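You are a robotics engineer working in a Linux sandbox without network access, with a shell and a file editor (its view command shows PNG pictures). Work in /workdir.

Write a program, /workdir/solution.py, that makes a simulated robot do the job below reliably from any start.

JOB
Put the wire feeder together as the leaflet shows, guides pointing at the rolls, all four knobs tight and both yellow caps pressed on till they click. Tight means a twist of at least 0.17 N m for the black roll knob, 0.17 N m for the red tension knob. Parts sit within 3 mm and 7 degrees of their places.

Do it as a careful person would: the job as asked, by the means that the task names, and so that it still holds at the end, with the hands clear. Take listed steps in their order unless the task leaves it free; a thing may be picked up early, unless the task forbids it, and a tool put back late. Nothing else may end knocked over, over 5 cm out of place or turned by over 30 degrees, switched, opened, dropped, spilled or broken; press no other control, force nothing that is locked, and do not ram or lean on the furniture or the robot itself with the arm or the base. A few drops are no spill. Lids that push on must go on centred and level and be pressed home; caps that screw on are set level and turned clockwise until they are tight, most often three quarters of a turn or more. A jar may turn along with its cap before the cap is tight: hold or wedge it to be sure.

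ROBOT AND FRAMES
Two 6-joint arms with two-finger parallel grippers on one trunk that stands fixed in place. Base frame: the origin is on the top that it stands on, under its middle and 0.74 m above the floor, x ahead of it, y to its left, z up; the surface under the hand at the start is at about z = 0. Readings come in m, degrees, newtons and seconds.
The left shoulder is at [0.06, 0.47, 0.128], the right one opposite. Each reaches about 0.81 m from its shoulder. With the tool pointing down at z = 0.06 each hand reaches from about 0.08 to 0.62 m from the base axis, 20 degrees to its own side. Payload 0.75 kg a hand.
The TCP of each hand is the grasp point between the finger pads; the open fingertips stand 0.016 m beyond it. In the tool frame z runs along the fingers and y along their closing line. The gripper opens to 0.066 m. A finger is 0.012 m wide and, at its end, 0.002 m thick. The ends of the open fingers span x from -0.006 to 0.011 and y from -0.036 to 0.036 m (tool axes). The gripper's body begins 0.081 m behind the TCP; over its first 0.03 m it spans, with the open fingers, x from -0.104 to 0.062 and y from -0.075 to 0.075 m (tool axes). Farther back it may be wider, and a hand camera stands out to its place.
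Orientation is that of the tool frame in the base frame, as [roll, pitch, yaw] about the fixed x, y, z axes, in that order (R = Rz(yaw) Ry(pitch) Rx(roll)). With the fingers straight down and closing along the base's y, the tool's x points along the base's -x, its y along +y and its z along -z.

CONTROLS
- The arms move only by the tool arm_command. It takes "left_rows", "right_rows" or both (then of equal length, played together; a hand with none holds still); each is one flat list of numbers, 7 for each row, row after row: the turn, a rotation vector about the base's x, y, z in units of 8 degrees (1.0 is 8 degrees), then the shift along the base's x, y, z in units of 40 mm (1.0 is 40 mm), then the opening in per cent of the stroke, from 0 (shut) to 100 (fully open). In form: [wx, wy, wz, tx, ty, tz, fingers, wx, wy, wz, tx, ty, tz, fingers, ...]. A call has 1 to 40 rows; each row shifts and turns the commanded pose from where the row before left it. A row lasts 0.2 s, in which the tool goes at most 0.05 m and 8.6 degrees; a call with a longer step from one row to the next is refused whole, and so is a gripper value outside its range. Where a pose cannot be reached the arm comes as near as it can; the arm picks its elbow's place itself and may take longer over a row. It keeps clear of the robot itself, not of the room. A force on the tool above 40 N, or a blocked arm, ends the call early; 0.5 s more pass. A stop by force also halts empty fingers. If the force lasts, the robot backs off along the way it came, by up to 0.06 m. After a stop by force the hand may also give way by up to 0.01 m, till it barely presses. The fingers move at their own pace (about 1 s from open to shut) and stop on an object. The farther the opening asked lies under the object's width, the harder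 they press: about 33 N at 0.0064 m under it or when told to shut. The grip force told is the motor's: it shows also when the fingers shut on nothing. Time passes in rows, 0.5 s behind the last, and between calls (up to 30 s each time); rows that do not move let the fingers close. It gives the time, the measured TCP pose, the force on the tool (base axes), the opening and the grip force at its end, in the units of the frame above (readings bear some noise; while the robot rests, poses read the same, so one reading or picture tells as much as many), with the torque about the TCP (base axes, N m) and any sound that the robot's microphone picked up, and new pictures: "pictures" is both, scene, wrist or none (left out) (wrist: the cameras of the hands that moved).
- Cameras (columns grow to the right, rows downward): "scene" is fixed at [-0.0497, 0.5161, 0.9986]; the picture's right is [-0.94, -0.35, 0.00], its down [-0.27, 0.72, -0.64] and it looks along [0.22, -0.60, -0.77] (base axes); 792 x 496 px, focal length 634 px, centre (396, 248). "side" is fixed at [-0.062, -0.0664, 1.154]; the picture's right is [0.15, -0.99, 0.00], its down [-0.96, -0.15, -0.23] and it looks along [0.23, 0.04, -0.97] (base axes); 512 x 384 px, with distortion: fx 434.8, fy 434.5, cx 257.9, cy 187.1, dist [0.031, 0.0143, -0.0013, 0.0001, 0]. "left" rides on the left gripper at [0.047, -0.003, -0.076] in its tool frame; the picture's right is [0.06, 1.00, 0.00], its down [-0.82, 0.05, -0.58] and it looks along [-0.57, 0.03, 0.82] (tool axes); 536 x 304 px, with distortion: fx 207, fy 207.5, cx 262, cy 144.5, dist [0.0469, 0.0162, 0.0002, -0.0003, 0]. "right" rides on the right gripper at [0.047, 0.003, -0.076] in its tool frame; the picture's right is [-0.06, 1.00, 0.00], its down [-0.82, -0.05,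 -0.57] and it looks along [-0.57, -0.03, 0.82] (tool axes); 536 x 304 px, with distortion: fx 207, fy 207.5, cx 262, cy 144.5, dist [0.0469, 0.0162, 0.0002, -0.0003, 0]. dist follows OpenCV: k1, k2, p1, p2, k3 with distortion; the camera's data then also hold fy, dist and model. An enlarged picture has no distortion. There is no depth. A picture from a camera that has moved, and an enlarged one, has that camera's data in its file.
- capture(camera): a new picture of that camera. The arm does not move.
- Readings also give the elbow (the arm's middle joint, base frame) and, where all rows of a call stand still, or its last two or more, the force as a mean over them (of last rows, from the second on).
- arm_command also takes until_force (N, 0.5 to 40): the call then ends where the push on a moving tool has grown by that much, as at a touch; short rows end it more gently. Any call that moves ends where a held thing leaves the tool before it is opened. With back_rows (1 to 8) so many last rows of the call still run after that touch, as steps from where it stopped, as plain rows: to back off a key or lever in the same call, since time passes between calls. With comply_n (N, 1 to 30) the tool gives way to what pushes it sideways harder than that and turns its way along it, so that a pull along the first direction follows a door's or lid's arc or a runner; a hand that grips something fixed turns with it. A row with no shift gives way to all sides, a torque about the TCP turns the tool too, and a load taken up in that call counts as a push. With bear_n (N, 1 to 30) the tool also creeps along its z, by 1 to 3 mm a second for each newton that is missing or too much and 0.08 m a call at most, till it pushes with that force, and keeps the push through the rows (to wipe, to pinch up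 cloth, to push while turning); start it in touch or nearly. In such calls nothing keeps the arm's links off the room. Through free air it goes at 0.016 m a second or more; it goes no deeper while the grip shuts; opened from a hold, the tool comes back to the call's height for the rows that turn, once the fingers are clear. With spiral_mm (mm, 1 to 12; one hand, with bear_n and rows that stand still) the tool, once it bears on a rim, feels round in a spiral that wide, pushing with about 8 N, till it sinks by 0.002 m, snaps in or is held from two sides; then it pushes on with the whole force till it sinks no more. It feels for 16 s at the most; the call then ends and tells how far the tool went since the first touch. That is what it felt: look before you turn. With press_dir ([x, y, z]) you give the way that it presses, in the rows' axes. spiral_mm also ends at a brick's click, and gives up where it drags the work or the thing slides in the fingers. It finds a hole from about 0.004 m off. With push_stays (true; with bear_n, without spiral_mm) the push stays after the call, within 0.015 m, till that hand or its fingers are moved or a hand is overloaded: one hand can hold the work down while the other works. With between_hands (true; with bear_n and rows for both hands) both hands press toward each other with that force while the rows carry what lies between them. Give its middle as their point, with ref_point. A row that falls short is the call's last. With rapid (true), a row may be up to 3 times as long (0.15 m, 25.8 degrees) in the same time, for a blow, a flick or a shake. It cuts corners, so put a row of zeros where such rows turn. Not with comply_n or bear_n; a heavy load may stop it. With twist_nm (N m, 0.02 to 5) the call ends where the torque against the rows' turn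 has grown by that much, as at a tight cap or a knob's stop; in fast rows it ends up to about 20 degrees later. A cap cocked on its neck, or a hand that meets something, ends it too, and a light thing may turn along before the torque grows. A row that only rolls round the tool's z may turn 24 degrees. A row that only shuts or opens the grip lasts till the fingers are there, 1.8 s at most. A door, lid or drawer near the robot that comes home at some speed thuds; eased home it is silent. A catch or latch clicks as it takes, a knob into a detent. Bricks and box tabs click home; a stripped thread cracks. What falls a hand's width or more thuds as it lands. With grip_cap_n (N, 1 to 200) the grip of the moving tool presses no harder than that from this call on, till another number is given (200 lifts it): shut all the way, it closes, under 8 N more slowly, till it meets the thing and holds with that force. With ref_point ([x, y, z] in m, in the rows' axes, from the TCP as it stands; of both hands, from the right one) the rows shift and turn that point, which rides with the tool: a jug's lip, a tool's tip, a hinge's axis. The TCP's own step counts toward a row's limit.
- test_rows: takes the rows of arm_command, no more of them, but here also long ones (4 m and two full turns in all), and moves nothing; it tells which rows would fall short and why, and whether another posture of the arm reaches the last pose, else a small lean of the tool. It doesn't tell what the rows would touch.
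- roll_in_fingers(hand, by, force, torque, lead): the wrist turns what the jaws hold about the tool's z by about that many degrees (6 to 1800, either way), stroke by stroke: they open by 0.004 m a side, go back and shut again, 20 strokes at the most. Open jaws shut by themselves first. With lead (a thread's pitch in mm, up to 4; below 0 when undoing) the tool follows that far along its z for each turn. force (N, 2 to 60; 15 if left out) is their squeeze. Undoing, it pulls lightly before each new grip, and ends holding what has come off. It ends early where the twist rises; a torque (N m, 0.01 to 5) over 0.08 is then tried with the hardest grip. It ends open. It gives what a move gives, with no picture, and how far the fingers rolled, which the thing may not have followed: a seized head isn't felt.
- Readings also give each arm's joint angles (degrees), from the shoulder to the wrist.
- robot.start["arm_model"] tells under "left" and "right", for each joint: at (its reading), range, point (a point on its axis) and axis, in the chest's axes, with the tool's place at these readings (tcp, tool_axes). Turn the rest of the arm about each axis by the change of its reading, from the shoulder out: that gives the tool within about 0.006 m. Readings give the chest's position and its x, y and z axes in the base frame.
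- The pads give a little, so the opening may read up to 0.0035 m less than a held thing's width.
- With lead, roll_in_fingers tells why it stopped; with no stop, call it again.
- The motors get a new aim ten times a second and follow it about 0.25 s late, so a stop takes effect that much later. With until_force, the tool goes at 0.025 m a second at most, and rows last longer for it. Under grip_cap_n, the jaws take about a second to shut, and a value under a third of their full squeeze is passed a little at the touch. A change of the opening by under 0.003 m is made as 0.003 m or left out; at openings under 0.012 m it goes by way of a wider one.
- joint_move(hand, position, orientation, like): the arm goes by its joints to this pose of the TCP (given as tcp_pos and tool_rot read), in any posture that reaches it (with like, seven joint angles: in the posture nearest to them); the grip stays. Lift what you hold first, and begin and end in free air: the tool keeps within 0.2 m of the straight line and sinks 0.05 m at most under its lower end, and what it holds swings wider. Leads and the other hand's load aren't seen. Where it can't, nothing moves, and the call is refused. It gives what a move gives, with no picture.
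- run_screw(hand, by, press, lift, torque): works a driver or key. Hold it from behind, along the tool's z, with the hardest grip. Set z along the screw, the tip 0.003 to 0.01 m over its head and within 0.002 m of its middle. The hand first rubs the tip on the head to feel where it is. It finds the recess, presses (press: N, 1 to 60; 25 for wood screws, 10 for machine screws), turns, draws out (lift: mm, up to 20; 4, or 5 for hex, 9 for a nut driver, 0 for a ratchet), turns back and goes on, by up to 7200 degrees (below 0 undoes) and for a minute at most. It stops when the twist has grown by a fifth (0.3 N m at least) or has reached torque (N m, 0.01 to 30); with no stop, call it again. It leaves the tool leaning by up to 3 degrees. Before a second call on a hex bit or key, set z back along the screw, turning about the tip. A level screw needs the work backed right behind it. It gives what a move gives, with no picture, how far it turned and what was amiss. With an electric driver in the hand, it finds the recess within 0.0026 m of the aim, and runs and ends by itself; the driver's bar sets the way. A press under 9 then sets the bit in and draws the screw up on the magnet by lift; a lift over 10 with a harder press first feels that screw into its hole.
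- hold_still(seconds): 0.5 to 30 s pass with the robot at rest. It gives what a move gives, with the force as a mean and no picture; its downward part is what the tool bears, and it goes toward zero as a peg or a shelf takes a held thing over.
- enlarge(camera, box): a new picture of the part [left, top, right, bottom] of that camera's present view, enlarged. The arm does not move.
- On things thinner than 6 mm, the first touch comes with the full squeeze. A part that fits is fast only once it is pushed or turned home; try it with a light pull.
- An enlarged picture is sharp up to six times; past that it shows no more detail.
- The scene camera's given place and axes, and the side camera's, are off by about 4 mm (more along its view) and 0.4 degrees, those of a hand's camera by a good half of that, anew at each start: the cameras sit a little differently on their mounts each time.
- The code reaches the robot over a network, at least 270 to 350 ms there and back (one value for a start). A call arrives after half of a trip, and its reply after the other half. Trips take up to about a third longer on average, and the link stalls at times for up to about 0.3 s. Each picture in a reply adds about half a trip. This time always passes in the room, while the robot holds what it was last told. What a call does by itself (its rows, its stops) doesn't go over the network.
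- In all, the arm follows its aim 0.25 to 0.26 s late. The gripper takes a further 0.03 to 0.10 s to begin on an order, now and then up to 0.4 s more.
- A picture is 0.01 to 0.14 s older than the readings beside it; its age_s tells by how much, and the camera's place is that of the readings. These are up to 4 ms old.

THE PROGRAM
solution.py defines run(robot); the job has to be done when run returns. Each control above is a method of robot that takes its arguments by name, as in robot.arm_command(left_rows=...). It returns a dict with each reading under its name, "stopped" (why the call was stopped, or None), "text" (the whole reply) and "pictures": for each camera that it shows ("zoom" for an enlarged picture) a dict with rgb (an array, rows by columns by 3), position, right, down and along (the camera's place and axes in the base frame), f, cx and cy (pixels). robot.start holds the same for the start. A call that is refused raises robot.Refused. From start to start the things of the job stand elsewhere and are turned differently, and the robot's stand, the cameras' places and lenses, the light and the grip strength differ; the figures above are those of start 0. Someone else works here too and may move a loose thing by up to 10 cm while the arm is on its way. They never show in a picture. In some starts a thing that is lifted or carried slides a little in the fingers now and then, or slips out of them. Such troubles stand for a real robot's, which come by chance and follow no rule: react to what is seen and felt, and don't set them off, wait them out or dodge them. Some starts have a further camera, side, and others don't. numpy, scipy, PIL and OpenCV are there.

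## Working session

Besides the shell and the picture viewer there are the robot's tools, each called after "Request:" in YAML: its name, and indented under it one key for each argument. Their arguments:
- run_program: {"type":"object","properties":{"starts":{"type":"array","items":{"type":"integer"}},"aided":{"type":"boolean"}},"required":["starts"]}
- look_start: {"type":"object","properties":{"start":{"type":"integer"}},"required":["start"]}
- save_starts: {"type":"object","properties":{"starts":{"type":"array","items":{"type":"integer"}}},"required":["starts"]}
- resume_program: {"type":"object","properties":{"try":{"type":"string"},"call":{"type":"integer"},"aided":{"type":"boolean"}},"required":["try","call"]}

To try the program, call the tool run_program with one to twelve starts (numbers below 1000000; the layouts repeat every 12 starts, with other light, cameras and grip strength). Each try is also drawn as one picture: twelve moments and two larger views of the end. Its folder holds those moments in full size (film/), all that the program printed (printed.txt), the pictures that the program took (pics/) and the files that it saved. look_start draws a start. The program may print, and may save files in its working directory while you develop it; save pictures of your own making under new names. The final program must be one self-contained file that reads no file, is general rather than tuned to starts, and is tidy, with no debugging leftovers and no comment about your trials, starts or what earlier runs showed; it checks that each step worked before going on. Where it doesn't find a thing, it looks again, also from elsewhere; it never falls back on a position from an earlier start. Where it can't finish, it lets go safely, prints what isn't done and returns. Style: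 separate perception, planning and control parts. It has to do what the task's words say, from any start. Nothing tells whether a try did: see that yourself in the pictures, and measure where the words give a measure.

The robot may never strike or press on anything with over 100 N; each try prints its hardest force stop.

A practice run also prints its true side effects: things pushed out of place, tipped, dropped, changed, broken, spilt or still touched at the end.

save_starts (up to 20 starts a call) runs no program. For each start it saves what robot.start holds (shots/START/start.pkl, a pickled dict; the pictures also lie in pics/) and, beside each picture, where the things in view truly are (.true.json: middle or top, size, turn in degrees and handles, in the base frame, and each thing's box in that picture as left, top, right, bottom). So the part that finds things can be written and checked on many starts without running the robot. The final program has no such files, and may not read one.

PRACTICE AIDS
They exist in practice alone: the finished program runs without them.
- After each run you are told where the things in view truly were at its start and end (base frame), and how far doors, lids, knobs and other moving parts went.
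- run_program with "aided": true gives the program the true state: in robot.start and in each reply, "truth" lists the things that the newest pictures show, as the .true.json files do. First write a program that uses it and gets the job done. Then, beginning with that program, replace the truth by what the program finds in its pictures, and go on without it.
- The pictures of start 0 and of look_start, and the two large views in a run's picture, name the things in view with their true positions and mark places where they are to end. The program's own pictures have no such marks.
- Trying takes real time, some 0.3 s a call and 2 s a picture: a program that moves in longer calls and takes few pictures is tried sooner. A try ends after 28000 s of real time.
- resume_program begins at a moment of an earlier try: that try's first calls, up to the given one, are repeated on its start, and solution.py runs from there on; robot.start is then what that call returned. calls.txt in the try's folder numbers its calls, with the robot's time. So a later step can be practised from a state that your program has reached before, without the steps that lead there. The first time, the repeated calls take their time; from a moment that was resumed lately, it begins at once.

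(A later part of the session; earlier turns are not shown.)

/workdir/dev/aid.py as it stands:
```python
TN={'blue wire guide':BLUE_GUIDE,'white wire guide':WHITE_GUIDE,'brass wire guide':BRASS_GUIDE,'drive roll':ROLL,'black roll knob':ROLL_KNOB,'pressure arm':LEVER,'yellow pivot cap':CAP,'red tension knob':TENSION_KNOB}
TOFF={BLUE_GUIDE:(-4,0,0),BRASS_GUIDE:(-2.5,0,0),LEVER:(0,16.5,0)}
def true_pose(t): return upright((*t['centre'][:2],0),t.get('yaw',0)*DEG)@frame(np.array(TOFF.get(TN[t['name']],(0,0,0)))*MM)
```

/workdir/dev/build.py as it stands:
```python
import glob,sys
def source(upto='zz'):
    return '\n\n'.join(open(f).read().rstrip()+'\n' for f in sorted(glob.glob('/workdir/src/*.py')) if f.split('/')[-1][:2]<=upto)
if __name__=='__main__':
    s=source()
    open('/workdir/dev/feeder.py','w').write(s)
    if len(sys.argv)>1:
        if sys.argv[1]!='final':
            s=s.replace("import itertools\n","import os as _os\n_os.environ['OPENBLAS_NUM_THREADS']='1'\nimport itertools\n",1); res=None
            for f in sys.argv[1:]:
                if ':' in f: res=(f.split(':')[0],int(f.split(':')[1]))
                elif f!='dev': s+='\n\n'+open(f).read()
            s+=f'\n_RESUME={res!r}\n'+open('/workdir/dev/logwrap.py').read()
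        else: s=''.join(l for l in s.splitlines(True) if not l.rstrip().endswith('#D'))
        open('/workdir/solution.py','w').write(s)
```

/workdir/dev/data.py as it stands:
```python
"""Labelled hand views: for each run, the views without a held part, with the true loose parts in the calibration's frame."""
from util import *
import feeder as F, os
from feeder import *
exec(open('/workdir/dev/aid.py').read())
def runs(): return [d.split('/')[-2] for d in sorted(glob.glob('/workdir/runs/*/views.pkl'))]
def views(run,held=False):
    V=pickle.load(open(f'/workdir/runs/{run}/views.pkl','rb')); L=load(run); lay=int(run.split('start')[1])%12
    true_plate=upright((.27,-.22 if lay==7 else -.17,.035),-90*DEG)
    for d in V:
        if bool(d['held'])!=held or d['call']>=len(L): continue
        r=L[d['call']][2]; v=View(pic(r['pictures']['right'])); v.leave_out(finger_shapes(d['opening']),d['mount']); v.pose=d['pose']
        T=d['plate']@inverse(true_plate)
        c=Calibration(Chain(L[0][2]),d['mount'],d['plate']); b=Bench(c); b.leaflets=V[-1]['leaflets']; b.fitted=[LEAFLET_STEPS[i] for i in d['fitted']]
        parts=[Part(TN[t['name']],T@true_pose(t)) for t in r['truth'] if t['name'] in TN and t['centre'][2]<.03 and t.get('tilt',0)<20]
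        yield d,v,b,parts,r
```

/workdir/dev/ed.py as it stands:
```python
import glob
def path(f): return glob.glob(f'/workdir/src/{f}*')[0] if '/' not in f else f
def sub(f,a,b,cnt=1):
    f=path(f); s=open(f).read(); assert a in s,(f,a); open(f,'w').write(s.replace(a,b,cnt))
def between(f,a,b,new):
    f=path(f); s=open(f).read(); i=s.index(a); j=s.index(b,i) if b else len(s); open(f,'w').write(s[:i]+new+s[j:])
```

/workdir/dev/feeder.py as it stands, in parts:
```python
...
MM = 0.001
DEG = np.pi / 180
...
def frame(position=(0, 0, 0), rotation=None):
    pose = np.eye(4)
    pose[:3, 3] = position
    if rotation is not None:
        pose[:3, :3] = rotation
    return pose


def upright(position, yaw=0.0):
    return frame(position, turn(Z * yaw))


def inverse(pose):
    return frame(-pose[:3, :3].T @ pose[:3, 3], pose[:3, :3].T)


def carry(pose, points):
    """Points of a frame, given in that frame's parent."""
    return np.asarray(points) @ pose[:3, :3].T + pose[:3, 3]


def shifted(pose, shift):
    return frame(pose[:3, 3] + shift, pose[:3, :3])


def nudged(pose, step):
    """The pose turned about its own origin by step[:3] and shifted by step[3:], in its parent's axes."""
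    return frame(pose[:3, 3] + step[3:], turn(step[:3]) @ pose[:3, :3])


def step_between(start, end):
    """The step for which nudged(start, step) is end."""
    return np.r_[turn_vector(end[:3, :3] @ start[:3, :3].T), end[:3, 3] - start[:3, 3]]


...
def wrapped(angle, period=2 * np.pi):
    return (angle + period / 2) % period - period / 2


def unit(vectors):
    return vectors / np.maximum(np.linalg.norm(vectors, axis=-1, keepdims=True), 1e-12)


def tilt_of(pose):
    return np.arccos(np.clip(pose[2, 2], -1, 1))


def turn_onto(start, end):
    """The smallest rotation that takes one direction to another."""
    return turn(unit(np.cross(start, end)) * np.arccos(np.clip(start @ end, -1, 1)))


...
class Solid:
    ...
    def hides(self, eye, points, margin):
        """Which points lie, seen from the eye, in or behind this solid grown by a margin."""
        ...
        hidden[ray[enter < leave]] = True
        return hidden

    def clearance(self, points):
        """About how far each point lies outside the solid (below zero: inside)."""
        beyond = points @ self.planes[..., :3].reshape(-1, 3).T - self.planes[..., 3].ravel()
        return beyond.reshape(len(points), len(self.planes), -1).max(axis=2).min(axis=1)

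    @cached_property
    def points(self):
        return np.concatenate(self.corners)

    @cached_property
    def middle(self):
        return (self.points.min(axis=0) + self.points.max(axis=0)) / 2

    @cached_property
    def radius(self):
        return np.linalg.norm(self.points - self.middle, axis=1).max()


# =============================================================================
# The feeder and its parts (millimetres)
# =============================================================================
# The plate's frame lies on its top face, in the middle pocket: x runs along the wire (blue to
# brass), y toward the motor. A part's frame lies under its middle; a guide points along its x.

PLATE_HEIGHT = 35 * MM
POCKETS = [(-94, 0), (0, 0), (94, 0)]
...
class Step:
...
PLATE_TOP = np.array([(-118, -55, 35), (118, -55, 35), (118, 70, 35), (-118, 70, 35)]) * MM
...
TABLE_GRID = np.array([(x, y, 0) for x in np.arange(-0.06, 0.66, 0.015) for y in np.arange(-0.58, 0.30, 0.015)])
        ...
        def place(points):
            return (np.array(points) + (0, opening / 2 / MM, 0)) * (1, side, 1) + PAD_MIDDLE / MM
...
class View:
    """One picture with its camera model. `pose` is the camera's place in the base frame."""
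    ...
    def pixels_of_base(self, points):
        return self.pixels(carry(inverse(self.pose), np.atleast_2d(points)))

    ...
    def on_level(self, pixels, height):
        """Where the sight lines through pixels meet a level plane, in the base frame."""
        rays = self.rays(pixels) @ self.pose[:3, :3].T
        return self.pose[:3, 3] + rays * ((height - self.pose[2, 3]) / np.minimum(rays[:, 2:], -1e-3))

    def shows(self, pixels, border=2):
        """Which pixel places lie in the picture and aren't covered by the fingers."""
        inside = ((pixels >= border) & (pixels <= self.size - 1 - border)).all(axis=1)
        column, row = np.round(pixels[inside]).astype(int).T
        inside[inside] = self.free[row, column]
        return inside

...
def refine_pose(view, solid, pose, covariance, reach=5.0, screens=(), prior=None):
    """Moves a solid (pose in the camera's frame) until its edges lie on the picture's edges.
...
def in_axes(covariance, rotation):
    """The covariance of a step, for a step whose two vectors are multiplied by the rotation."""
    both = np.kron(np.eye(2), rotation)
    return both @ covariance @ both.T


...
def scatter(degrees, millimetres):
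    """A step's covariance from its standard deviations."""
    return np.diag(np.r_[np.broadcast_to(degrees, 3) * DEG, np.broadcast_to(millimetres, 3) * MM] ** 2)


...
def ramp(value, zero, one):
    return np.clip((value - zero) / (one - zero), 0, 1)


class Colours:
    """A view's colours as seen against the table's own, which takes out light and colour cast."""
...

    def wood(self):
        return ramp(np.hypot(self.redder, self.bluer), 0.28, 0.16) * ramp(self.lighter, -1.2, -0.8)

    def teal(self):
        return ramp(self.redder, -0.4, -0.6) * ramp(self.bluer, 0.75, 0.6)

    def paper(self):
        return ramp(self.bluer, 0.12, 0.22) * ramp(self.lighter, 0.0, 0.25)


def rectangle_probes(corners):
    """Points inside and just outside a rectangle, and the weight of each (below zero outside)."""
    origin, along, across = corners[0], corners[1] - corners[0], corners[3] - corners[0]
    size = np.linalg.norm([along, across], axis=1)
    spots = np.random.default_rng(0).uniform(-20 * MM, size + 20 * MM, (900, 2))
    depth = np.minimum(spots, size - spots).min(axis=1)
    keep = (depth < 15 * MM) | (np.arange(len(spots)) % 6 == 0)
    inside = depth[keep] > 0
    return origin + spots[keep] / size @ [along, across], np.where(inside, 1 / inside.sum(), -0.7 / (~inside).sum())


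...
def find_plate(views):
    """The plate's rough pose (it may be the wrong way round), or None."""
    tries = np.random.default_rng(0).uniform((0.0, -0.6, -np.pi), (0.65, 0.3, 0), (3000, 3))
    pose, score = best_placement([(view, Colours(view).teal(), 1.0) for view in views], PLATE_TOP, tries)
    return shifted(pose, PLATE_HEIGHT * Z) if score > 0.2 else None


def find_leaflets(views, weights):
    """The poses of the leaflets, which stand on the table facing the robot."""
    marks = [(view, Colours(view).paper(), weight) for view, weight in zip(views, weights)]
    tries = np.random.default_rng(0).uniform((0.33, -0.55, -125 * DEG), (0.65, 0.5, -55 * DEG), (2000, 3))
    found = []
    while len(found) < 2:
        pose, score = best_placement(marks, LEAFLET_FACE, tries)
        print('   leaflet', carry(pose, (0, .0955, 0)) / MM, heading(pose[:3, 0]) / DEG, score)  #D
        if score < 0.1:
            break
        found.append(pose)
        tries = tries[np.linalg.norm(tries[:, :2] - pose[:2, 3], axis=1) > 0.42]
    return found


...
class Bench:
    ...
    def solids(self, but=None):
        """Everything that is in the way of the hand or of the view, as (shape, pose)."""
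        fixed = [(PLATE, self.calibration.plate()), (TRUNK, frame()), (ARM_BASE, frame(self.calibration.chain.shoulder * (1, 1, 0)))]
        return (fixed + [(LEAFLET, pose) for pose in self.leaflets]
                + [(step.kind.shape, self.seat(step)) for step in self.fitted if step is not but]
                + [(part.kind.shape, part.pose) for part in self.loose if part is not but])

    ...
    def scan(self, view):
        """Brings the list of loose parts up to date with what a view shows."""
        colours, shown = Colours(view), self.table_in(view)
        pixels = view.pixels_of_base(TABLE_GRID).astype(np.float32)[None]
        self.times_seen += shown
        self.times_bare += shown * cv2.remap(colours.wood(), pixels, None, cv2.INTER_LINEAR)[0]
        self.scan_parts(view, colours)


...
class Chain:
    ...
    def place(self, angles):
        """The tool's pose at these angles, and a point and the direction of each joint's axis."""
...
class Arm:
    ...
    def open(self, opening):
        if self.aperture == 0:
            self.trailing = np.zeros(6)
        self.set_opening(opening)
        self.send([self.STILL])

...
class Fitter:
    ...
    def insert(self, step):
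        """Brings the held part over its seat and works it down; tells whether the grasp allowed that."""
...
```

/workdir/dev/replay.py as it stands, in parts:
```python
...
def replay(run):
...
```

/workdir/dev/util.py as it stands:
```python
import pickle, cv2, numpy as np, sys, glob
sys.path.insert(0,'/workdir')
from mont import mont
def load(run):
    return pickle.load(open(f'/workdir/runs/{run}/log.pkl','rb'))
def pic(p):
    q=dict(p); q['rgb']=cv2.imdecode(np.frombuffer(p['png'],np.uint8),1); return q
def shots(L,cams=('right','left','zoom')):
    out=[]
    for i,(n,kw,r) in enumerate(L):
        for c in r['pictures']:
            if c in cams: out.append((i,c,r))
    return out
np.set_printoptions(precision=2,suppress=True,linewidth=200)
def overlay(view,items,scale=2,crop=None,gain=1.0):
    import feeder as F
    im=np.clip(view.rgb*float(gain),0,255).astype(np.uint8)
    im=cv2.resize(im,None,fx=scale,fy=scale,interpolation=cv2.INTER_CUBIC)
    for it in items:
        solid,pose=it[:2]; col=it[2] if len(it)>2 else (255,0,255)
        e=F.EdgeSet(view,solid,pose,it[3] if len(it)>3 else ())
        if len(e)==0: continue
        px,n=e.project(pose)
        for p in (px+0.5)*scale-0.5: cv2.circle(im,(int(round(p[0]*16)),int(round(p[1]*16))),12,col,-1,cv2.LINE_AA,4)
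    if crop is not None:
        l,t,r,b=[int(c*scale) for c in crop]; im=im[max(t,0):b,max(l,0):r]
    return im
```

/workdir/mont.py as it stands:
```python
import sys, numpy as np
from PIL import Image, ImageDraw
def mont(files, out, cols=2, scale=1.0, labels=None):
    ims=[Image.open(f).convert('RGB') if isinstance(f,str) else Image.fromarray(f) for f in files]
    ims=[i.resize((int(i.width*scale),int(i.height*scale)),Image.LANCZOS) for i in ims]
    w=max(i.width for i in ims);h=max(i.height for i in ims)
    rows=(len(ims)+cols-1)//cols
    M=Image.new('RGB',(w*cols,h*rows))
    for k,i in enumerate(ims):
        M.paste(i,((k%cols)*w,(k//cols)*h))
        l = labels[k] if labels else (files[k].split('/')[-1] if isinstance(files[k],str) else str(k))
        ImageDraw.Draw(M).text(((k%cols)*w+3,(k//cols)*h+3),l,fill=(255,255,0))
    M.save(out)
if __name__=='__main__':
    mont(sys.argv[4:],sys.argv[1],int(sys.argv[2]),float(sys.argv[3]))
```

```bash
cd /workdir; python3 - <<'E'
import sys; sys.path.insert(0,'dev')
from ed import *
between('35','    def wood(self):','def rectangle_probes','''    @cached_property
    def marks(self):
        """For each colour's name, how much each pixel has that colour (0 to 1)."""
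        redder, bluer, lighter = self.redder, self.bluer, self.lighter
        neutral = ramp(redder, -0.42, -0.3) * ramp(redder, 0.2, 0.08) * ramp(bluer, -0.2, -0.08)
        grey, dark = neutral * ramp(bluer, 0.07, 0.18), neutral * ramp(lighter, -0.7, -1.1)
        golden = ramp(redder, 0.36, 0.24) * ramp(redder, -0.3, -0.15)
        return {'wood': ramp(np.hypot(redder, bluer), 0.22, 0.12) * ramp(lighter, -1.2, -0.8),
                'teal': ramp(redder, -0.4, -0.6) * ramp(bluer, 0.75, 0.6),
                'paper': ramp(bluer, 0.12, 0.22) * ramp(lighter, 0.0, 0.25),
                'steel': np.maximum(grey, 0.7 * dark),
                'white': grey * ramp(lighter, -0.6, -0.25),
                'black': np.maximum(grey * ramp(lighter, -0.2, -0.45), dark),
                'blue': ramp(bluer, 0.42, 0.58) * ramp(redder, -0.1, -0.2),
                'red': ramp(redder, 0.3, 0.5) * ramp(bluer, -0.5, -0.3),
                'brass': golden * ramp(bluer, -0.1, -0.25),
                'yellow': golden * ramp(bluer, -0.25, -0.5)}


''')
sub('35','Colours(view).teal()',"Colours(view).marks['teal']")
sub('35','Colours(view).paper()',"Colours(view).marks['paper']")
sub('45','colours.wood()',"colours.marks['wood']")
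E
cat > src/38_spot.py <<'E'
# =============================================================================
# Perception: spotting parts by colour and outline
# =============================================================================

def hidden_by(solids, eye, points, margin):
    """Which points lie, seen from the eye, in or behind any of the solids, given as (shape, pose)."""
    hidden = np.zeros(len(points), bool)
    for shape, pose in solids:
        back = inverse(pose)
        hidden[~hidden] = shape.hides(carry(back, eye), carry(back, points[~hidden]), margin)
    return hidden


class Patch:
    """The piece of a view around a place, seen square on: where it has a colour, and where known things cover it."""

    CELL = 1.5 * MM

    def __init__(self, view, mark, middle, radius, level, solids):
        eye, ahead = view.pose[:3, 3], carry(inverse(view.pose), middle)
        self.pose = view.pose @ frame(rotation=turn_onto(Z, unit(ahead)))
        self.distance, self.half = np.linalg.norm(ahead), int(radius / self.CELL) + 6
        across = np.arange(-self.half, self.half + 1) * self.CELL
        size = (len(across), len(across))
        rays = np.dstack([*np.meshgrid(across, across), np.full(size, self.distance)]).reshape(-1, 3) @ self.pose[:3, :3].T
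        pixels = view.pixels_of_base(eye + rays)

        def open_down_to(height, margin):
            points = eye + rays * (height - eye[2]) / np.minimum(rays[:, 2:], -1e-3)
            return (view.shows(pixels) & ~hidden_by(solids, eye, points, margin)).reshape(size)

        self.mark = cv2.remap(mark, np.float32(pixels.reshape(*size, 2)), None, cv2.INTER_LINEAR)
        self.shown, self.plain = open_down_to(middle[2], MM), open_down_to(level + 3.5 * MM, 3 * MM)

    def outline(self, shape, pose):
        """The cells that a solid covers."""
        cells = np.zeros_like(self.mark)
        for corners in shape.corners:
            seen = carry(inverse(self.pose) @ pose, corners)
            places = seen[:, :2] / seen[:, 2:] * self.distance / self.CELL + self.half
            cv2.fillConvexPoly(cells, cv2.convexHull(np.int32(16 * places)), 1.0, shift=4)
        return cells

    def slide(self, shape, pose, reach):
        """Shifts a solid at its level to where it covers most of the colour: gives how much, and the pose."""
        reach = int(reach / self.CELL)
        gains = cv2.matchTemplate((self.mark - 0.4) * self.shown, self.outline(shape, pose)[reach:-reach, reach:-reach], cv2.TM_CCORR)
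        row, column = np.unravel_index(gains.argmax(), gains.shape)
        shift = self.pose[:3, :2] @ (column - reach, row - reach) * self.CELL
        return gains.max(), shifted(pose, shift - self.pose[:3, 2] * shift[2] / self.pose[2, 2])

    def judge(self, shape, pose):
        """How much of a solid shows, and how much more of the colour there is inside its outline than around it."""
        inside = self.outline(shape, pose) > 0
        away = cv2.distanceTransform(np.uint8(~inside), cv2.DIST_L2, 3)
        around, shown = (away > 1.2) & (away < 4.2) & self.plain, inside & self.shown
        return shown.sum() / inside.sum(), self.mark[shown].sum() / (shown.sum() + 1) - self.mark[around].sum() / (around.sum() + 1)


@dataclass(eq=False)
class Part:
    """A part and its pose (in the base frame, or in the tool's while it is held), and how well it was seen."""
    kind: Kind
    pose: np.ndarray
    distance: float = np.inf
    share: float = 0.0
    contrast: float = 0.0
    support: float = 0.0

    @property
    def middle(self):
        return carry(self.pose, self.kind.shape.middle)

    @property
    def level(self):
        return carry(self.pose, self.kind.shape.points)[:, 2].min()

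    @property
    def likeness(self):
        return self.contrast + self.support - 0.1 * (tilt_of(self.pose) > 0.3)

    @property
    def sharpness(self):
        return self.share ** 2 / self.distance


def match_part(view, mark, kind, place, rests, solids):
    """The part of a kind that best explains the view near a place on a level top."""
    reach = 12 * MM
    patch = Patch(view, mark, place + kind.shape.middle[2] * Z, kind.shape.radius + reach, place[2], solids)
    tries = [patch.slide(kind.shape, upright(place, yaw) @ rest, reach) for rest in rests
             for yaw in np.arange(0, 2 * np.pi if tilt_of(rest) > 0.3 else kind.period or 0.1, 15.001 * DEG)]
    tries.sort(key=lambda entry: -entry[0])
    to_camera, found = inverse(view.pose), []
    screens = [(shape, to_camera @ pose, MM) for shape, pose in solids]
    doubt = in_axes(scatter((0.2, 0.2, 6), (2, 2, 0.5)), to_camera[:3, :3])
    for gain, pose in tries[:6 * len(rests)]:
        if found and gain < 0.8 * tries[0][0]:
            break
        fit = refine_pose(view, kind.shape, to_camera @ pose, doubt, np.clip(0.7 / patch.distance, 3, 6), screens)
        pose = nudged(pose, step_between(pose, view.pose @ fit.pose) * (0, 0, 1, 1, 1, 0))
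        found.append(Part(kind, pose, patch.distance, *patch.judge(kind.shape, pose), fit.support))
    return max(found, key=lambda part: part.likeness + 0.3 * part.share)


def spot_parts(view, marks, wanted, solids, plate):
    """Possible parts in the patches of colour that no known solid explains; wanted maps kinds to their rests."""
    eye, found = view.pose[:3, 3], []
    pixels = np.dstack(np.meshgrid(*(np.arange(1.5, length, 4) for length in view.size)))
    tops = view.on_level(pixels, PLATE_HEIGHT + 3.5 * MM)
    on_plate = (np.abs(carry(inverse(plate), tops) - PLATE_TOP.mean(axis=0)) < np.ptp(PLATE_TOP, axis=0) / 2)[:, :2].all(axis=1)
    points = np.where(on_plate[:, None], tops, view.on_level(pixels, 3.5 * MM))
    plain = ~hidden_by(solids, eye, points, 3 * MM) & (np.linalg.norm(points - eye, axis=1) < 0.45)
    plain, on_plate = (cv2.resize(np.float32(flags.reshape(pixels.shape[:2])), tuple(view.size)) > 0.5 for flags in (plain, on_plate))
    for kind, rests in wanted.items():
        blobs = np.uint8((cv2.GaussianBlur(marks[kind.colour], (0, 0), 1.2) > 0.4) & plain & view.free)
        _, _, sizes, middles = cv2.connectedComponentsWithStats(blobs)
        for count, pixel in zip(sizes[1:, cv2.CC_STAT_AREA], middles[1:]):
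            level = PLATE_HEIGHT * on_plate[int(pixel[1]), int(pixel[0])]
            middle = view.on_level(pixel, level + kind.shape.middle[2])[0]
            ahead = carry(inverse(view.pose), middle)
            area = count * ahead[2] ** 3 / np.linalg.norm(ahead) / view.focal.prod()
            on_table = (np.abs(middle - TABLE_GRID.mean(axis=0)) < np.ptp(TABLE_GRID, axis=0) / 2)[:2].all()
            if on_table and 0.2 < area / kind.shape.radius ** 2 < 4.5:
                found.append(match_part(view, marks[kind.colour], kind, np.r_[middle[:2], level], rests, solids))
    return found
E
python3 - <<'E'
import sys; sys.path.insert(0,'/workdir/dev')
from ed import *
between('45','@dataclass(eq=False)\nclass Part','class Bench','')
E
cd dev; python3 build.py; cat > spot1.py <<'E'
from data import *
import time
cv2.setNumThreads(1)
out=[]; KINDS=list(TN.values())
for run in runs()[int(sys.argv[1])::2]:
    t0=time.process_time(); n=0
    for k,(d,v,b,parts,r) in enumerate(views(run)):
        if k>=8 and k%3: continue
        if k>50: break
        n+=1; C=Colours(v)
        found=spot_parts(v,C.marks,{k:k.rests[:1] for k in KINDS},b.solids(),d['plate'])
        for f in found:
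            near=min(parts,key=lambda p:np.linalg.norm(p.middle-f.middle),default=None)
            e=step_between(near.pose,f.pose) if near else np.ones(6)
            out.append(dict(run=run,call=d['call'],kind=f.kind.name,pose=f.pose,distance=f.distance,share=f.share,contrast=f.contrast,support=f.support,
              near=near and near.kind.name,off=np.linalg.norm(e[3:])/MM,yaw=wrapped(e[2],f.kind.period or 1e-3)/DEG,px=v.pixels_of_base(f.middle)[0]))
    print(run,n,(time.process_time()-t0)/n,flush=True)
pickle.dump(out,open(f'../tmp/spot{sys.argv[1]}.pkl','wb'))
E
export OPENBLAS_NUM_THREADS=1; ps aux | grep -c "replay.py"; time (python3 spot1.py 0 & python3 spot1.py 1; wait)
```

```text
3
011_start0 22 0.7497309038636364
011_start1 16 1.1382653845000001
011_start2 16 0.7930781068124999
012_start10 20 0.8246192647500001
012_start11 21 0.8468713462380951
012_start3 18 0.7681826495000001
012_start4 17 0.8652464665294121
012_start5 22 1.001885004772727
012_start7 19 0.8047868072105263
012_start9 18 0.7736493227777778
real	2m39.946s
user	2m42.406s
sys	0m0.445s
```

```bash
cd /workdir/dev; cat > spot2.py <<'E'
from util import *
O=sum((pickle.load(open(f'../tmp/spot{i}.pkl','rb')) for i in (0,1)),[])
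P=lambda x,q=(0,5,25,50,100): np.percentile(x,q).round(2) if len(x) else None
for k in sorted({o['kind'] for o in O}):
    A=[o for o in O if o['kind']==k]; B=[o for o in A if o['share']>.8]
    T=[o for o in B if o['near']==k and o['off']<14]; Fa=[o for o in B if not(o['near']==k and o['off']<14)]
    print(k,len(A),len(T),len(Fa)); print('   true contrast',P([o['contrast'] for o in T]),'support',P([o['support'] for o in T]),'off',P([o['off'] for o in T],(50,90,100)),'yaw',P([abs(o['yaw']) for o in T],(50,75,90,100)))
    Fa.sort(key=lambda o:-o['contrast']-o['support'])
    print('   false',[(o['run'][-3:],o['call'],round(float(o['contrast']),2),round(o['support'],2),round(float(o['distance']),2),(o['near'] or '')[:5],round(o['off'])) for o in Fa[:5]])
E
python3 spot2.py
```

```text
black roll knob 878 81 409
   true contrast [0.48 0.6  0.7  0.77 0.91] support [0.49 0.58 0.67 0.7  0.82] off [1.05 2.41 2.71] yaw [0.01 0.02 0.02 0.03]
   false [('t11', 304, 0.72, 0.6, 0.23, 'red t', 187), ('t11', 157, 0.82, 0.45, 0.23, 'press', 109), ('rt1', 39, 0.71, 0.42, 0.38, 'press', 58), ('rt1', 16, 0.6, 0.48, 0.32, 'press', 31), ('rt2', 8, 0.63, 0.45, 0.37, 'press', 33)]
blue guide 46 41 0
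   true contrast [0.56 0.57 0.75 0.82 0.91] support [0.56 0.6  0.65 0.69 0.81] off [0.73 2.24 2.84] yaw [  0.33   0.66   2.01 178.22]
   false []
brass guide 112 37 44
   true contrast [0.29 0.5  0.59 0.63 0.77] support [0.37 0.45 0.51 0.56 0.75] off [0.77 2.24 5.37] yaw [  0.99   1.85  25.02 178.57]
   false [('t10', 8, 0.48, 0.37, 0.4, 'yello', 28), ('rt4', 2, 0.46, 0.38, 0.4, 'yello', 3), ('t11', 255, 0.47, 0.35, 0.4, 'yello', 5), ('rt0', 14, 0.41, 0.39, 0.27, 'yello', 11), ('rt1', 139, 0.45, 0.29, 0.37, 'yello', 23)]
drive roll 747 69 290
   true contrast [0.34 0.72 0.79 0.85 0.95] support [0.45 0.64 0.69 0.75 0.92] off [ 1.25  2.69 11.33] yaw [ 2.44  3.74  5.71 15.35]
   false [('rt1', 59, 0.71, 0.51, 0.42, 'press', 19), ('rt4', 28, 0.64, 0.53, 0.26, 'press', 27), ('rt3', 97, 0.6, 0.39, 0.4, 'press', 10), ('rt4', 4, 0.64, 0.34, 0.43, 'white', 19), ('rt1', 39, 0.54, 0.44, 0.37, 'press', 34)]
pressure arm 394 41 126
   true contrast [0.55 0.59 0.7  0.75 0.92] support [0.31 0.36 0.56 0.63 0.84] off [1.01 4.08 7.49] yaw [0.36 0.63 1.09 8.81]
   false [('t11', 8, 0.9, 0.3, 0.38, 'press', 18), ('rt5', 57, 0.71, 0.34, 0.39, 'press', 17), ('rt5', 75, 0.71, 0.33, 0.39, 'press', 17), ('t10', 47, 0.7, 0.23, 0.41, 'drive', 190), ('rt2', 16, 0.73, 0.17, 0.41, 'red t', 121)]
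red tension knob 76 52 0
   true contrast [0.75 0.78 0.82 0.85 0.92] support [0.44 0.5  0.66 0.7  0.81] off [0.87 1.79 2.85] yaw [0.01 0.02 0.02 0.03]
   false []
white guide 359 44 211
   true contrast [0.57 0.6  0.74 0.83 0.95] support [0.55 0.57 0.63 0.68 0.87] off [0.73 2.19 3.24] yaw [0.51 0.72 1.02 1.45]
   false [('rt1', 145, 0.83, 0.5, 0.25, 'black', 158), ('rt1', 151, 0.6, 0.41, 0.29, 'black', 153), ('rt5', 26, 0.71, 0.3, 0.37, 'drive', 3), ('rt5', 94, 0.67, 0.31, 0.36, 'drive', 9), ('rt5', 38, 0.61, 0.37, 0.35, 'drive', 9)]
yellow cap 112 66 26
   true contrast [0.66 0.71 0.77 0.83 0.93] support [0.45 0.55 0.62 0.66 0.77] off [0.78 2.24 5.37] yaw [0.01 0.02 0.03 0.03]
   false [('t11', 4, 0.55, 0.48, 0.44, 'brass', 3), ('rt3', 6, 0.61, 0.41, 0.38, 'brass', 2), ('rt9', 6, 0.44, 0.55, 0.32, 'brass', 2), ('rt3', 4, 0.43, 0.53, 0.44, 'brass', 9), ('rt0', 4, 0.42, 0.5, 0.38, 'brass', 8)]
```

```bash
cd /workdir/dev; cat > spot3.py <<'E'
from data import *
O=sum((pickle.load(open(f'../tmp/spot{i}.pkl','rb')) for i in (0,1)),[])
Fa=[o for o in O if o['share']>.8 and o['off']>45]; Fa.sort(key=lambda o:-o['contrast']-o['support'])
T=[o for o in O if o['share']>.8 and o['off']<14 and o['near']==o['kind'] and o['distance']<.36]; T.sort(key=lambda o:o['contrast']+o['support'])
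ims=[];lab=[];K={k.name:k for k in TN.values()}
for o in Fa[:16]+T[:8]:
    V=[d for d in pickle.load(open(f'/workdir/runs/{o["run"]}/views.pkl','rb')) if d['call']==o['call']][0]
    v=View(pic(load(o['run'])[o['call']][2]['pictures']['right'])); v.pose=V['pose']; x,y=o['px']
    ims.append(overlay(v,[(K[o['kind']].shape,inverse(v.pose)@o['pose'])],3,(x-40,y-35,x+40,y+35),1.4)); lab.append(f"{o['run'][-3:]} {o['call']} {o['kind'][:5]} c{o['contrast']:.2f} s{o['support']:.2f} d{o['distance']:.2f} sh{o['share']:.2f}")
mont(ims,'../tmp/a.png',6,labels=lab)
E
python3 spot3.py
```

```text
(no output)
```

View /workdir/tmp/a.png

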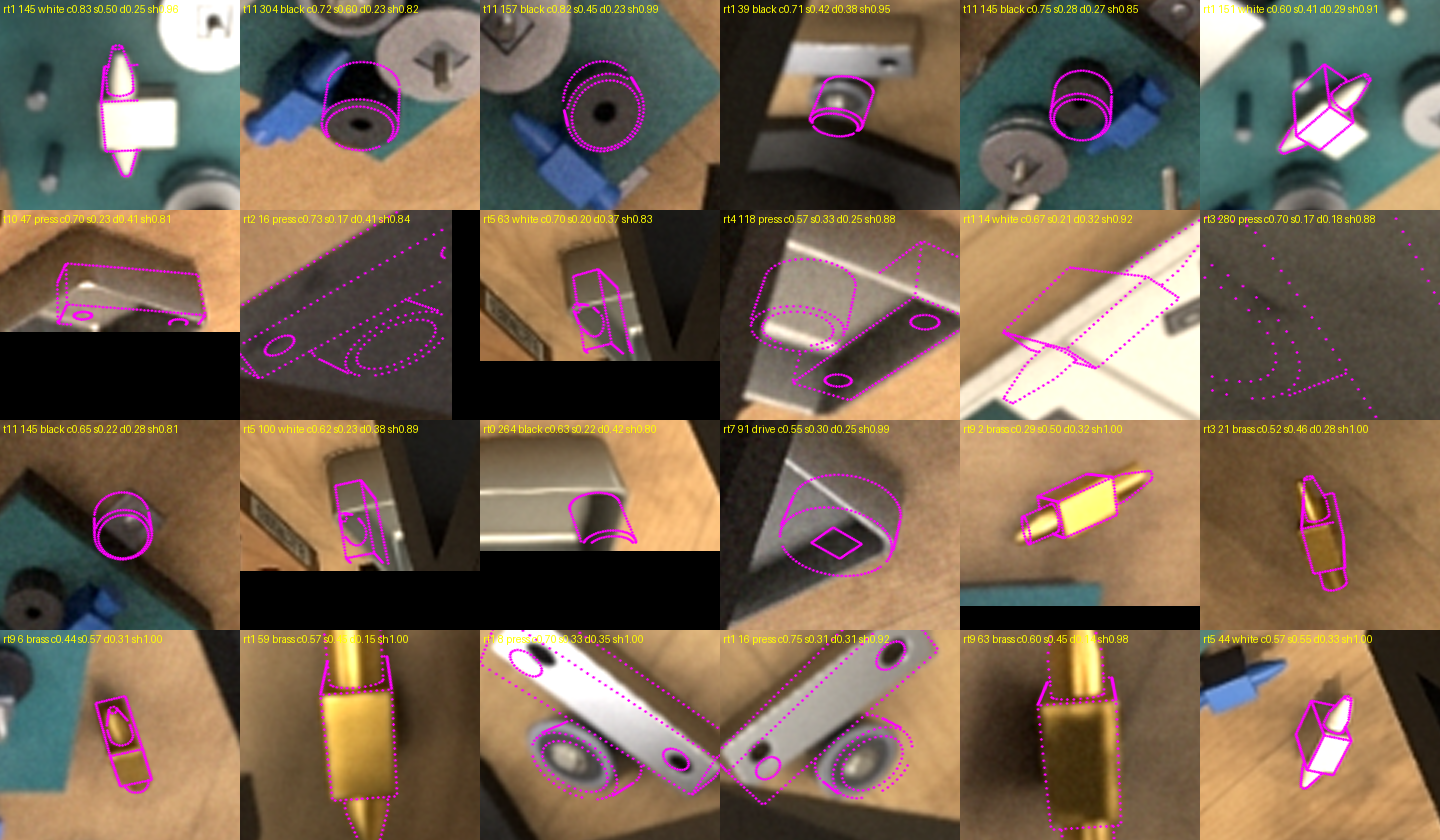

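```bash
cd /workdir/dev; python3 - <<'E'
from util import *
import collections
K=collections.Counter(); ex={}
for run in sorted(glob.glob('/workdir/runs/01[12]*')):
    L=load(run.split('/')[-1])
    for i,(n,kw,r) in enumerate(L):
        for k in r:
            if not k.startswith(('left_','right_','chest')) and k not in('t','text','truth','pictures','stopped','taken','heard','arm_model'): K[k]+=1; ex.setdefault(k,[]).append((run[-11:],i,r[k]))
        if r.get('stopped'): s=r['stopped'].split(':',1)[-1][:28]; K[s]+=1; ex.setdefault(s,[]).append((run[-11:],i,r['stopped']))
for k in K: print(K[k],k,str(ex[k][:2])[:420])
E
awk '/===== red/,/zzz/' ../runs/012_start10/out.txt | grep -v "no fit\| fit " | cut -c1-150 | grep -B7 -A12 "in the way" | head -50
```

```text
4648 right joints allow a turn about the tool's z of [('/011_start0', 1, [110.0, -230.0]), ('/011_start0', 3, [180.0, -170.0])]
51 the right tool went since the first touch [('/011_start0', 43, [-0.0005, -0.0017, -0.0079]), ('/011_start0', 60, [0.0008, 0.0012, 0.0001])]
28 stopped in row 2 (right hand) [('/011_start0', 43, 'it sank and bears again, or is held from two sides; the commanded pose is now the measured one'), ('/011_start0', 78, 'it sank and bears again, or is held from two sides; the commanded pose is now the measured one')]
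28  it sank and bears again, or [('/011_start0', 43, 'stopped in row 2 (right hand): it sank and bears again, or is held from two sides; the commanded pose is now the measured one'), ('/011_start0', 78, 'stopped in row 2 (right hand): it sank and bears again, or is held from two sides; the commanded pose is now the measured one')]
17 stopped in row 15 (right hand) [('/011_start0', 176, 'the torque grew by the amount asked; the commanded pose is now the measured one'), ('/011_start0', 235, 'the torque grew by the amount asked; the commanded pose is now the measured one')]
32  the torque grew by the amou [('/011_start0', 176, 'stopped in row 15 (right hand): the torque grew by the amount asked; the commanded pose is now the measured one'), ('/011_start0', 235, 'stopped in row 15 (right hand): the torque grew by the amount asked; the commanded pose is now the measured one')]
82 stops so far [('/011_start0', 356, 1), ('/011_start0', 357, 1)]
2 stopped in row 4 (right hand) [('/011_start0', 356, 'the arm was blocked (hand on something outside); the commanded pose is now the measured one'), ('012_start10', 275, 'the torque grew by the amount asked; the commanded pose is now the measured one')]
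2  the arm was blocked (hand o [('/011_start0', 356, 'stopped in row 4 (right hand): the arm was blocked (hand on something outside); the commanded pose is now the measured one'), ('/011_start1', 126, 'stopped in row 5 (right hand): the arm was blocked (hand on something outside); the commanded pose is now the measured one')]
3 stopped in row 6 (right hand) [('/011_start0', 411, 'the force on the tool passed its limit at 40 N (the readings are from after the stop); the commanded pose is now the measured one'), ('/011_start0', 416, 'the force on the tool passed its limit at 42 N (the readings are from after the stop); the commanded pose is now the measured one')]
4  the force on the tool passe [('/011_start0', 411, 'stopped in row 6 (right hand): the force on the tool passed its limit at 40 N (the readings are from after the stop); the commanded pose is now the measured one'), ('/011_start0', 416, 'stopped in row 6 (right hand): the force on the tool passed its limit at 42 N (the readings are from after the stop); the commanded pose is now the measured one')]
3 stopped in row 5 (right hand) [('/011_start1', 126, 'the arm was blocked (hand on something outside); the commanded pose is now the measured one'), ('012_start11', 126, 'the held thing left the tool; the commanded pose is now the measured one')]
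3 stopped in row 3 (right hand) [('/011_start1', 171, 'the force on the tool passed its limit at 44 N (the readings are from after the stop); the commanded pose is now the measured one'), ('/011_start1', 178, 'the force on the tool passed its limit at 42 N (the readings are from after the stop); the commanded pose is now the measured one')]
8 stopped in row 14 (right hand) [('012_start10', 411, 'the torque grew by the amount asked; the commanded pose is now the measured one'), ('012_start11', 216, 'the torque grew by the amount asked; the commanded pose is now the measured one')]
3 right hand out of reach, approached as far as the arm can [('012_start10', 431, "row 3 (row 3: the arm would meet the robot's body; short by 0.004 m and 0.0 degrees)"), ('012_start10', 438, "row 3 (row 3: the arm would meet the robot's body; short by 0.004 m and 0.0 degrees)")]
3  the held thing left the too [('012_start11', 126, 'stopped in row 5 (right hand): the held thing left the tool; the commanded pose is now the measured one'), ('/012_start6', 45, 'stopped in row 6 (right hand): the held thing left the tool; the commanded pose is now the measured one')]
2 stopped in row 13 (right hand) [('/012_start3', 181, 'the torque grew by the amount asked; the commanded pose is now the measured one'), ('/012_start9', 451, 'the torque grew by the amount asked; the commanded pose is now the measured one')]
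1 stopped in row 11 (right hand) [('/012_start4', 404, 'the torque grew by the amount asked; the commanded pose is now the measured one')]
2 stopped in row 12 (right hand) [('/012_start6', 377, 'the torque grew by the amount asked; the commanded pose is now the measured one'), ('/012_start7', 470, 'the torque grew by the amount asked; the commanded pose is now the measured one')]
   tight [-0.02, 0.12, 0.27, 0.35, 0.35]
   t=856.1 miss [ 0.1  0.1 -0.3] [0.5 2.6 1.6] F [ 0.9  0.7 -2.3]
   seated 0.69 189 [ 0.6 -0.1 -0. ] [-0.1 -0.1  1.5]
===== red tension knob (outlet side) call 427
  grasp [ 202.3 -424.1   26. ] lean 0 q [ 17.3 -33.8 152.4  -0.9  61.3 -16.2] open 49.0 cost 0.19
   t=865.0 miss [-0.3  0.2 -0.1] [-0.8 -0.3 -1.3] F [-0.2  0.8  2.7]
   t=866.4 miss [-0.2  0.6 -0.1] [-1.  -1.1 17.5] F [ 1.6 -0.3  2.1]
red tension knob (outlet side): something is in the way; trying again
  SETBACK at call 431
   t=868.5 miss [ 0.2 -0.6  0.1] [2.7 1.  1.5] F [ 0.8  0.1 -3.7]
  grasp [ 202.4 -424.1   26. ] lean 0 q [ 17.9 -33.3 152.2  -0.9  61.1 -15.5] open 49.0 cost 0.11
   t=874.8 miss [-0.1 -0.   0.3] [ 0.1  0.8 -0.8] F [0.5 0.  1.8]
   t=876.3 miss [-0.   0.   0.2] [ 0.9  0.5 16.5] F [1.1 0.9 1.8]
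red tension knob (outlet side): something is in the way; trying again
  SETBACK at call 438
   t=878.4 miss [ 0.2 -0.6  0.1] [1.4 0.5 1.3] F [ 0.1  0.3 -3. ]
  grasp [ 202.7 -424.1   26. ] lean 0 q [ 17.9 -33.3 152.2  -0.9  61.1 -15.5] open 49.0 cost 0.11
   t=884.5 miss [ 0.1 -0.2  0.2] [ 0.1 -0.   1.1] F [1.  0.1 2.2]
   t=886.1 miss [ 0.1 -0.3  0.2] [ 0.8  0.1 16.5] F [0.2 0.  2. ]
red tension knob (outlet side): something is in the way; trying again
  SETBACK at call 445
   t=888.2 miss [ 0.2 -0.5 -0.3] [2.5 0.8 0. ] F [ 0.4 -0.4 -2.9]
SKIPPED red tension knob (outlet side) is not fitted
   t=892.7 miss [-0.   0.1  0.1] [ 0.6  0.1 -0.3] F [ 1.  -0.7 -2.5]
```

```bash
cd /workdir/dev; cat > seatstat.py <<'E'
from util import *
import re
S={}; N={}
for d in sorted(glob.glob(f'/workdir/runs/{sys.argv[1]}_*')):
    for l in open(d+'/out.txt'):
        if l.startswith('====='): k=l[6:].split(' call')[0]; n=0
        elif 'stroke' in l: n+=1
        elif l.strip().startswith('tight'): N.setdefault(k[:5],[]).append(n)
        elif l.strip().startswith('seated'): S.setdefault(k,[]).append([float(x) for x in re.findall(r'-?\d+\.?\d*',l)])
for k,v in S.items():
    v=np.array(v); print(k[:34].ljust(34),'sup',v[:,0].min(),'n',v[:,1].min(),'ang',np.abs(v[:,2:5]).max(0),'xy',np.abs(v[:,5:7]).max(0),'z',np.percentile(v[:,7],(0,50,100)),v[:,8:].min(0))
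print(N)
E
python3 seatstat.py 012; ls ../runs/*/views.pkl | wc -l
```

```text
blue guide (inlet side)            sup 0.55 n 144.0 ang [2.3 0.4 0.9] xy [0.7 1.1] z [-1.9 -0.9  1.1] []
white guide (middle)               sup 0.67 n 165.0 ang [1.1 1.1 0.3] xy [0.7 0.5] z [-1.  -0.4  0.5] []
brass guide (outlet side)          sup 0.56 n 134.0 ang [2.7 2.9 0.5] xy [0.7 1.2] z [-3.7 -1.8 -0.3] []
drive roll (inlet side)            sup 0.59 n 193.0 ang [1.2 3.3 0.9] xy [0.9 0.6] z [-0.3  0.3  1.7] []
drive roll (outlet side)           sup 0.65 n 177.0 ang [3.8 4.7 0.7] xy [1.5 1.2] z [-1.4 -0.3  0.6] []
black roll knob (inlet side)       sup 0.36 n 157.0 ang [1.3 1.3 0. ] xy [0.8 0.2] z [-0.6  -0.25  0.7 ] []
black roll knob (outlet side)      sup 0.43 n 165.0 ang [1.1 0.7 0. ] xy [0.4 0.3] z [-0.9 -0.5  1.4] []
pressure arm (inlet side)          sup 0.51 n 187.0 ang [1.5 0.9 0.8] xy [1.4 0.7] z [-1.2 -0.6  0.2] []
pressure arm (outlet side)         sup 0.77 n 233.0 ang [1.6 1.  0.9] xy [1.2 0.7] z [-1.7 -1.  -0.5] []
yellow cap (inlet side)            sup 0.65 n 111.0 ang [1.1 0.9 0. ] xy [0.7 0.5] z [0.1 1.  2.1] []
yellow cap (outlet side)           sup 0.6 n 110.0 ang [1.1 0.5 0. ] xy [0.4 0.4] z [0.3 1.2 1.7] []
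red tension knob (inlet side)      sup 0.54 n 186.0 ang [0.6 0.6 0. ] xy [0.4 0.5] z [-0.3  0.9  1.6] []
red tension knob (outlet side)     sup 0.59 n 186.0 ang [0.5 0.6 0. ] xy [0.4 0.7] z [0.4 0.6 1.9] []
{'black': [8, 8, 7, 8, 7, 7, 7, 7, 7, 7, 7, 7, 7], 'red t': [8, 7, 7, 7, 7, 8, 7, 7, 7, 8, 7, 7, 8, 8, 7, 8]}
12
```

```bash
cd /workdir/dev; cat > slide.py <<'E'
"""prints changes of the held part's true place relative to the measured TCP during free moves"""
from util import *
from scipy.spatial.transform import Rotation as R
for run in sorted(glob.glob(f'/workdir/runs/{sys.argv[1]}*')):
    L=load(run.split('/')[-1]); last=None
    for i,(n,kw,r) in enumerate(L):
        if n!='arm_command': continue
        if kw['right_rows'][-1]>0 or 'bear_n' in kw or 'twist_nm' in kw: last=None; continue
        tcp=np.array(r['right_tcp_pos']); M=R.from_euler('xyz',r['right_tool_rot'],degrees=True).as_matrix()
        t=min(r['truth'],key=lambda t:np.linalg.norm(t['centre']-tcp),default=None)
        if t is None: continue
        rel=M.T@(t['centre']-tcp)*1000
        if last is not None and (np.linalg.norm(rel-last[0])>4.5 or abs(r['right_grip_width']-last[2])>.0015): print(run[-11:],i,t['name'],last[0].round(),rel.round(),'tilt',last[1],t.get('tilt'),'w',last[2],r['right_grip_width'],r['right_grip_force'],'z',tcp[2])
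        last=(rel,t.get('tilt'),r['right_grip_width'])
E
python3 slide.py '01[12]' | head -40
```

```text
/011_start0 400 red tension knob [1. 1. 6.] [ 1.  2. -0.] tilt 1 0 w 0.0224 0.0221 33.0 z 0.108
/011_start2 27 blue wire guide [ 7. -1. 15.] [-6.  2. 15.] tilt 2 5 w 0.0127 0.0127 33.4 z 0.1127
/011_start2 53 white wire guide [-4. -0. 13.] [-2.  1. 19.] tilt 2 2 w 0.0127 0.0127 33.0 z 0.1126
/011_start2 211 black roll knob [10. -5. 11.] [ 1. -3. 15.] tilt 2 4 w 0.0225 0.0225 32.7 z 0.094
/011_start2 291 pressure arm [30. 15.  8.] [36. 15.  9.] tilt 2 2 w 0.0238 0.0238 33.0 z 0.1297
/011_start2 322 pressure arm [ 31. -23.   6.] [ 24. -16.   7.] tilt 2 3 w 0.0238 0.0238 32.5 z 0.1203
012_start11 126 drive roll [ 1.  1. 32.] [ 1.  4. 70.] tilt 0 0 w 0.0054 0.0 19.8 z 0.1179
/012_start3 65 brass wire guide [ 2.  1. 12.] [ 5. -3. 12.] tilt 0 4 w 0.013 0.013 33.4 z 0.1139
/012_start3 104 drive roll [ 6.  2. 13.] [ 5. -4. 13.] tilt 1 2 w 0.0385 0.0385 32.7 z 0.1278
/012_start3 202 black roll knob [-0. -2.  7.] [ 7. -0. 10.] tilt 1 3 w 0.0225 0.0225 33.0 z 0.0787
/012_start4 19 blue wire guide [-8. 10. 11.] [ 6. -4. 12.] tilt 0 3 w 0.013 0.013 33.0 z 0.0975
/012_start4 52 brass wire guide [-14.   6.  18.] [-15.  12.  18.] tilt 2 2 w 0.0097 0.0097 33.0 z 0.0901
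/012_start4 66 brass wire guide [ 1. 11. 11.] [-6.  1. 13.] tilt 0 3 w 0.0132 0.0132 33.5 z 0.1036
/012_start4 85 drive roll [-10.  -3.  10.] [-6.  4. 11.] tilt 2 2 w 0.0386 0.0386 32.9 z 0.1211
/012_start4 106 drive roll [-3.  8.  9.] [-1.  0. 12.] tilt 1 2 w 0.0386 0.0386 33.0 z 0.1244
/012_start4 280 pressure arm [-32. -12.  11.] [-18. -21.  14.] tilt 0 2 w 0.0235 0.0235 33.3 z 0.1179
/012_start4 300 pressure arm [-29.  13.   6.] [-32.  17.   4.] tilt 1 2 w 0.0235 0.0235 33.1 z 0.125
/012_start4 317 yellow pivot cap [ 2.  0. 10.] [-4.  3. 10.] tilt 1 1 w 0.0146 0.0146 33.5 z 0.109
/012_start4 335 yellow pivot cap [-2.  1. 11.] [-6.  2. 11.] tilt 1 1 w 0.0146 0.0146 32.7 z 0.1102
/012_start4 352 red tension knob [ 1. -0.  7.] [-5.  3.  6.] tilt 0 0 w 0.0221 0.0221 33.1 z 0.1226
/012_start5 112 white wire guide [14.  5. 10.] [11.  3. 12.] tilt 0 0 w 0.0129 0.0129 31.8 z 0.0981
/012_start5 134 brass wire guide [14.  1. 12.] [-0. -5. 11.] tilt 1 4 w 0.0133 0.0133 32.2 z 0.1093
/012_start5 514 pressure arm [-38. -16.   2.] [-32. -25.   5.] tilt 1 1 w 0.0235 0.0235 31.6 z 0.1123
/012_start5 515 pressure arm [-32. -25.   5.] [-34. -19.   4.] tilt 1 1 w 0.0235 0.0235 31.7 z 0.1135
/012_start5 548 yellow pivot cap [ 5.  0. 10.] [10.  3.  8.] tilt 0 0 w 0.0146 0.0146 31.8 z 0.1122
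/012_start5 583 red tension knob [1. 7. 9.] [ 8. -5.  7.] tilt 1 1 w 0.0235 0.0235 32.2 z 0.1219
/012_start5 640 red tension knob [-0.  4.  8.] [8. 3. 7.] tilt 1 0 w 0.0224 0.0224 31.9 z 0.1222
/012_start6 45 blue wire guide [-13.  -4.  35.] [-40.  16.  68.] tilt 1 0 w 0.0073 0.0 20.8 z 0.087
/012_start6 53 brass wire guide [-2. -3. 17.] [ 5.  4. 15.] tilt 1 4 w 0.0133 0.0133 25.9 z 0.1162
/012_start6 71 drive roll [ 4.  6. 22.] [ 8.  1. 17.] tilt 2 6 w 0.0395 0.0395 24.9 z 0.13
/012_start6 94 drive roll [ 3. -1. 19.] [-5.  5. 19.] tilt 1 3 w 0.0385 0.0385 25.8 z 0.0752
/012_start6 179 black roll knob [  2. -10.   8.] [ -1. -14.   8.] tilt 0 1 w 0.0231 0.0231 25.6 z 0.0691
/012_start6 265 pressure arm [-22.  -8.   8.] [-21. -15.   9.] tilt 0 0 w 0.0238 0.0238 26.5 z 0.1191
/012_start6 281 pressure arm [-24.  26.   7.] [-28.  16.   9.] tilt 0 2 w 0.0238 0.0238 26.0 z 0.1197
/012_start6 298 yellow pivot cap [ 6. -1. 12.] [ 1. -5. 15.] tilt 1 1 w 0.0147 0.0147 25.9 z 0.113
/012_start6 332 red tension knob [ 2. -2. 11.] [-4. -2. 14.] tilt 0 1 w 0.0241 0.0241 25.7 z 0.1282
/012_start7 25 blue wire guide [ 7.  5. 14.] [ 9.  0. 14.] tilt 0 1 w 0.013 0.013 27.5 z 0.0939
/012_start7 74 brass wire guide [-3. -4. 11.] [ 1.  1. 11.] tilt 0 3 w 0.0133 0.0133 28.0 z 0.1049
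/012_start7 119 drive roll [ 6. -4. 10.] [ 5.  1. 10.] tilt 1 2 w 0.0387 0.0387 27.9 z 0.1253
/012_start7 325 yellow pivot cap [ 1.  2. 10.] [ 6.  0. 10.] tilt 1 1 w 0.0149 0.0149 27.5 z 0.1108
```

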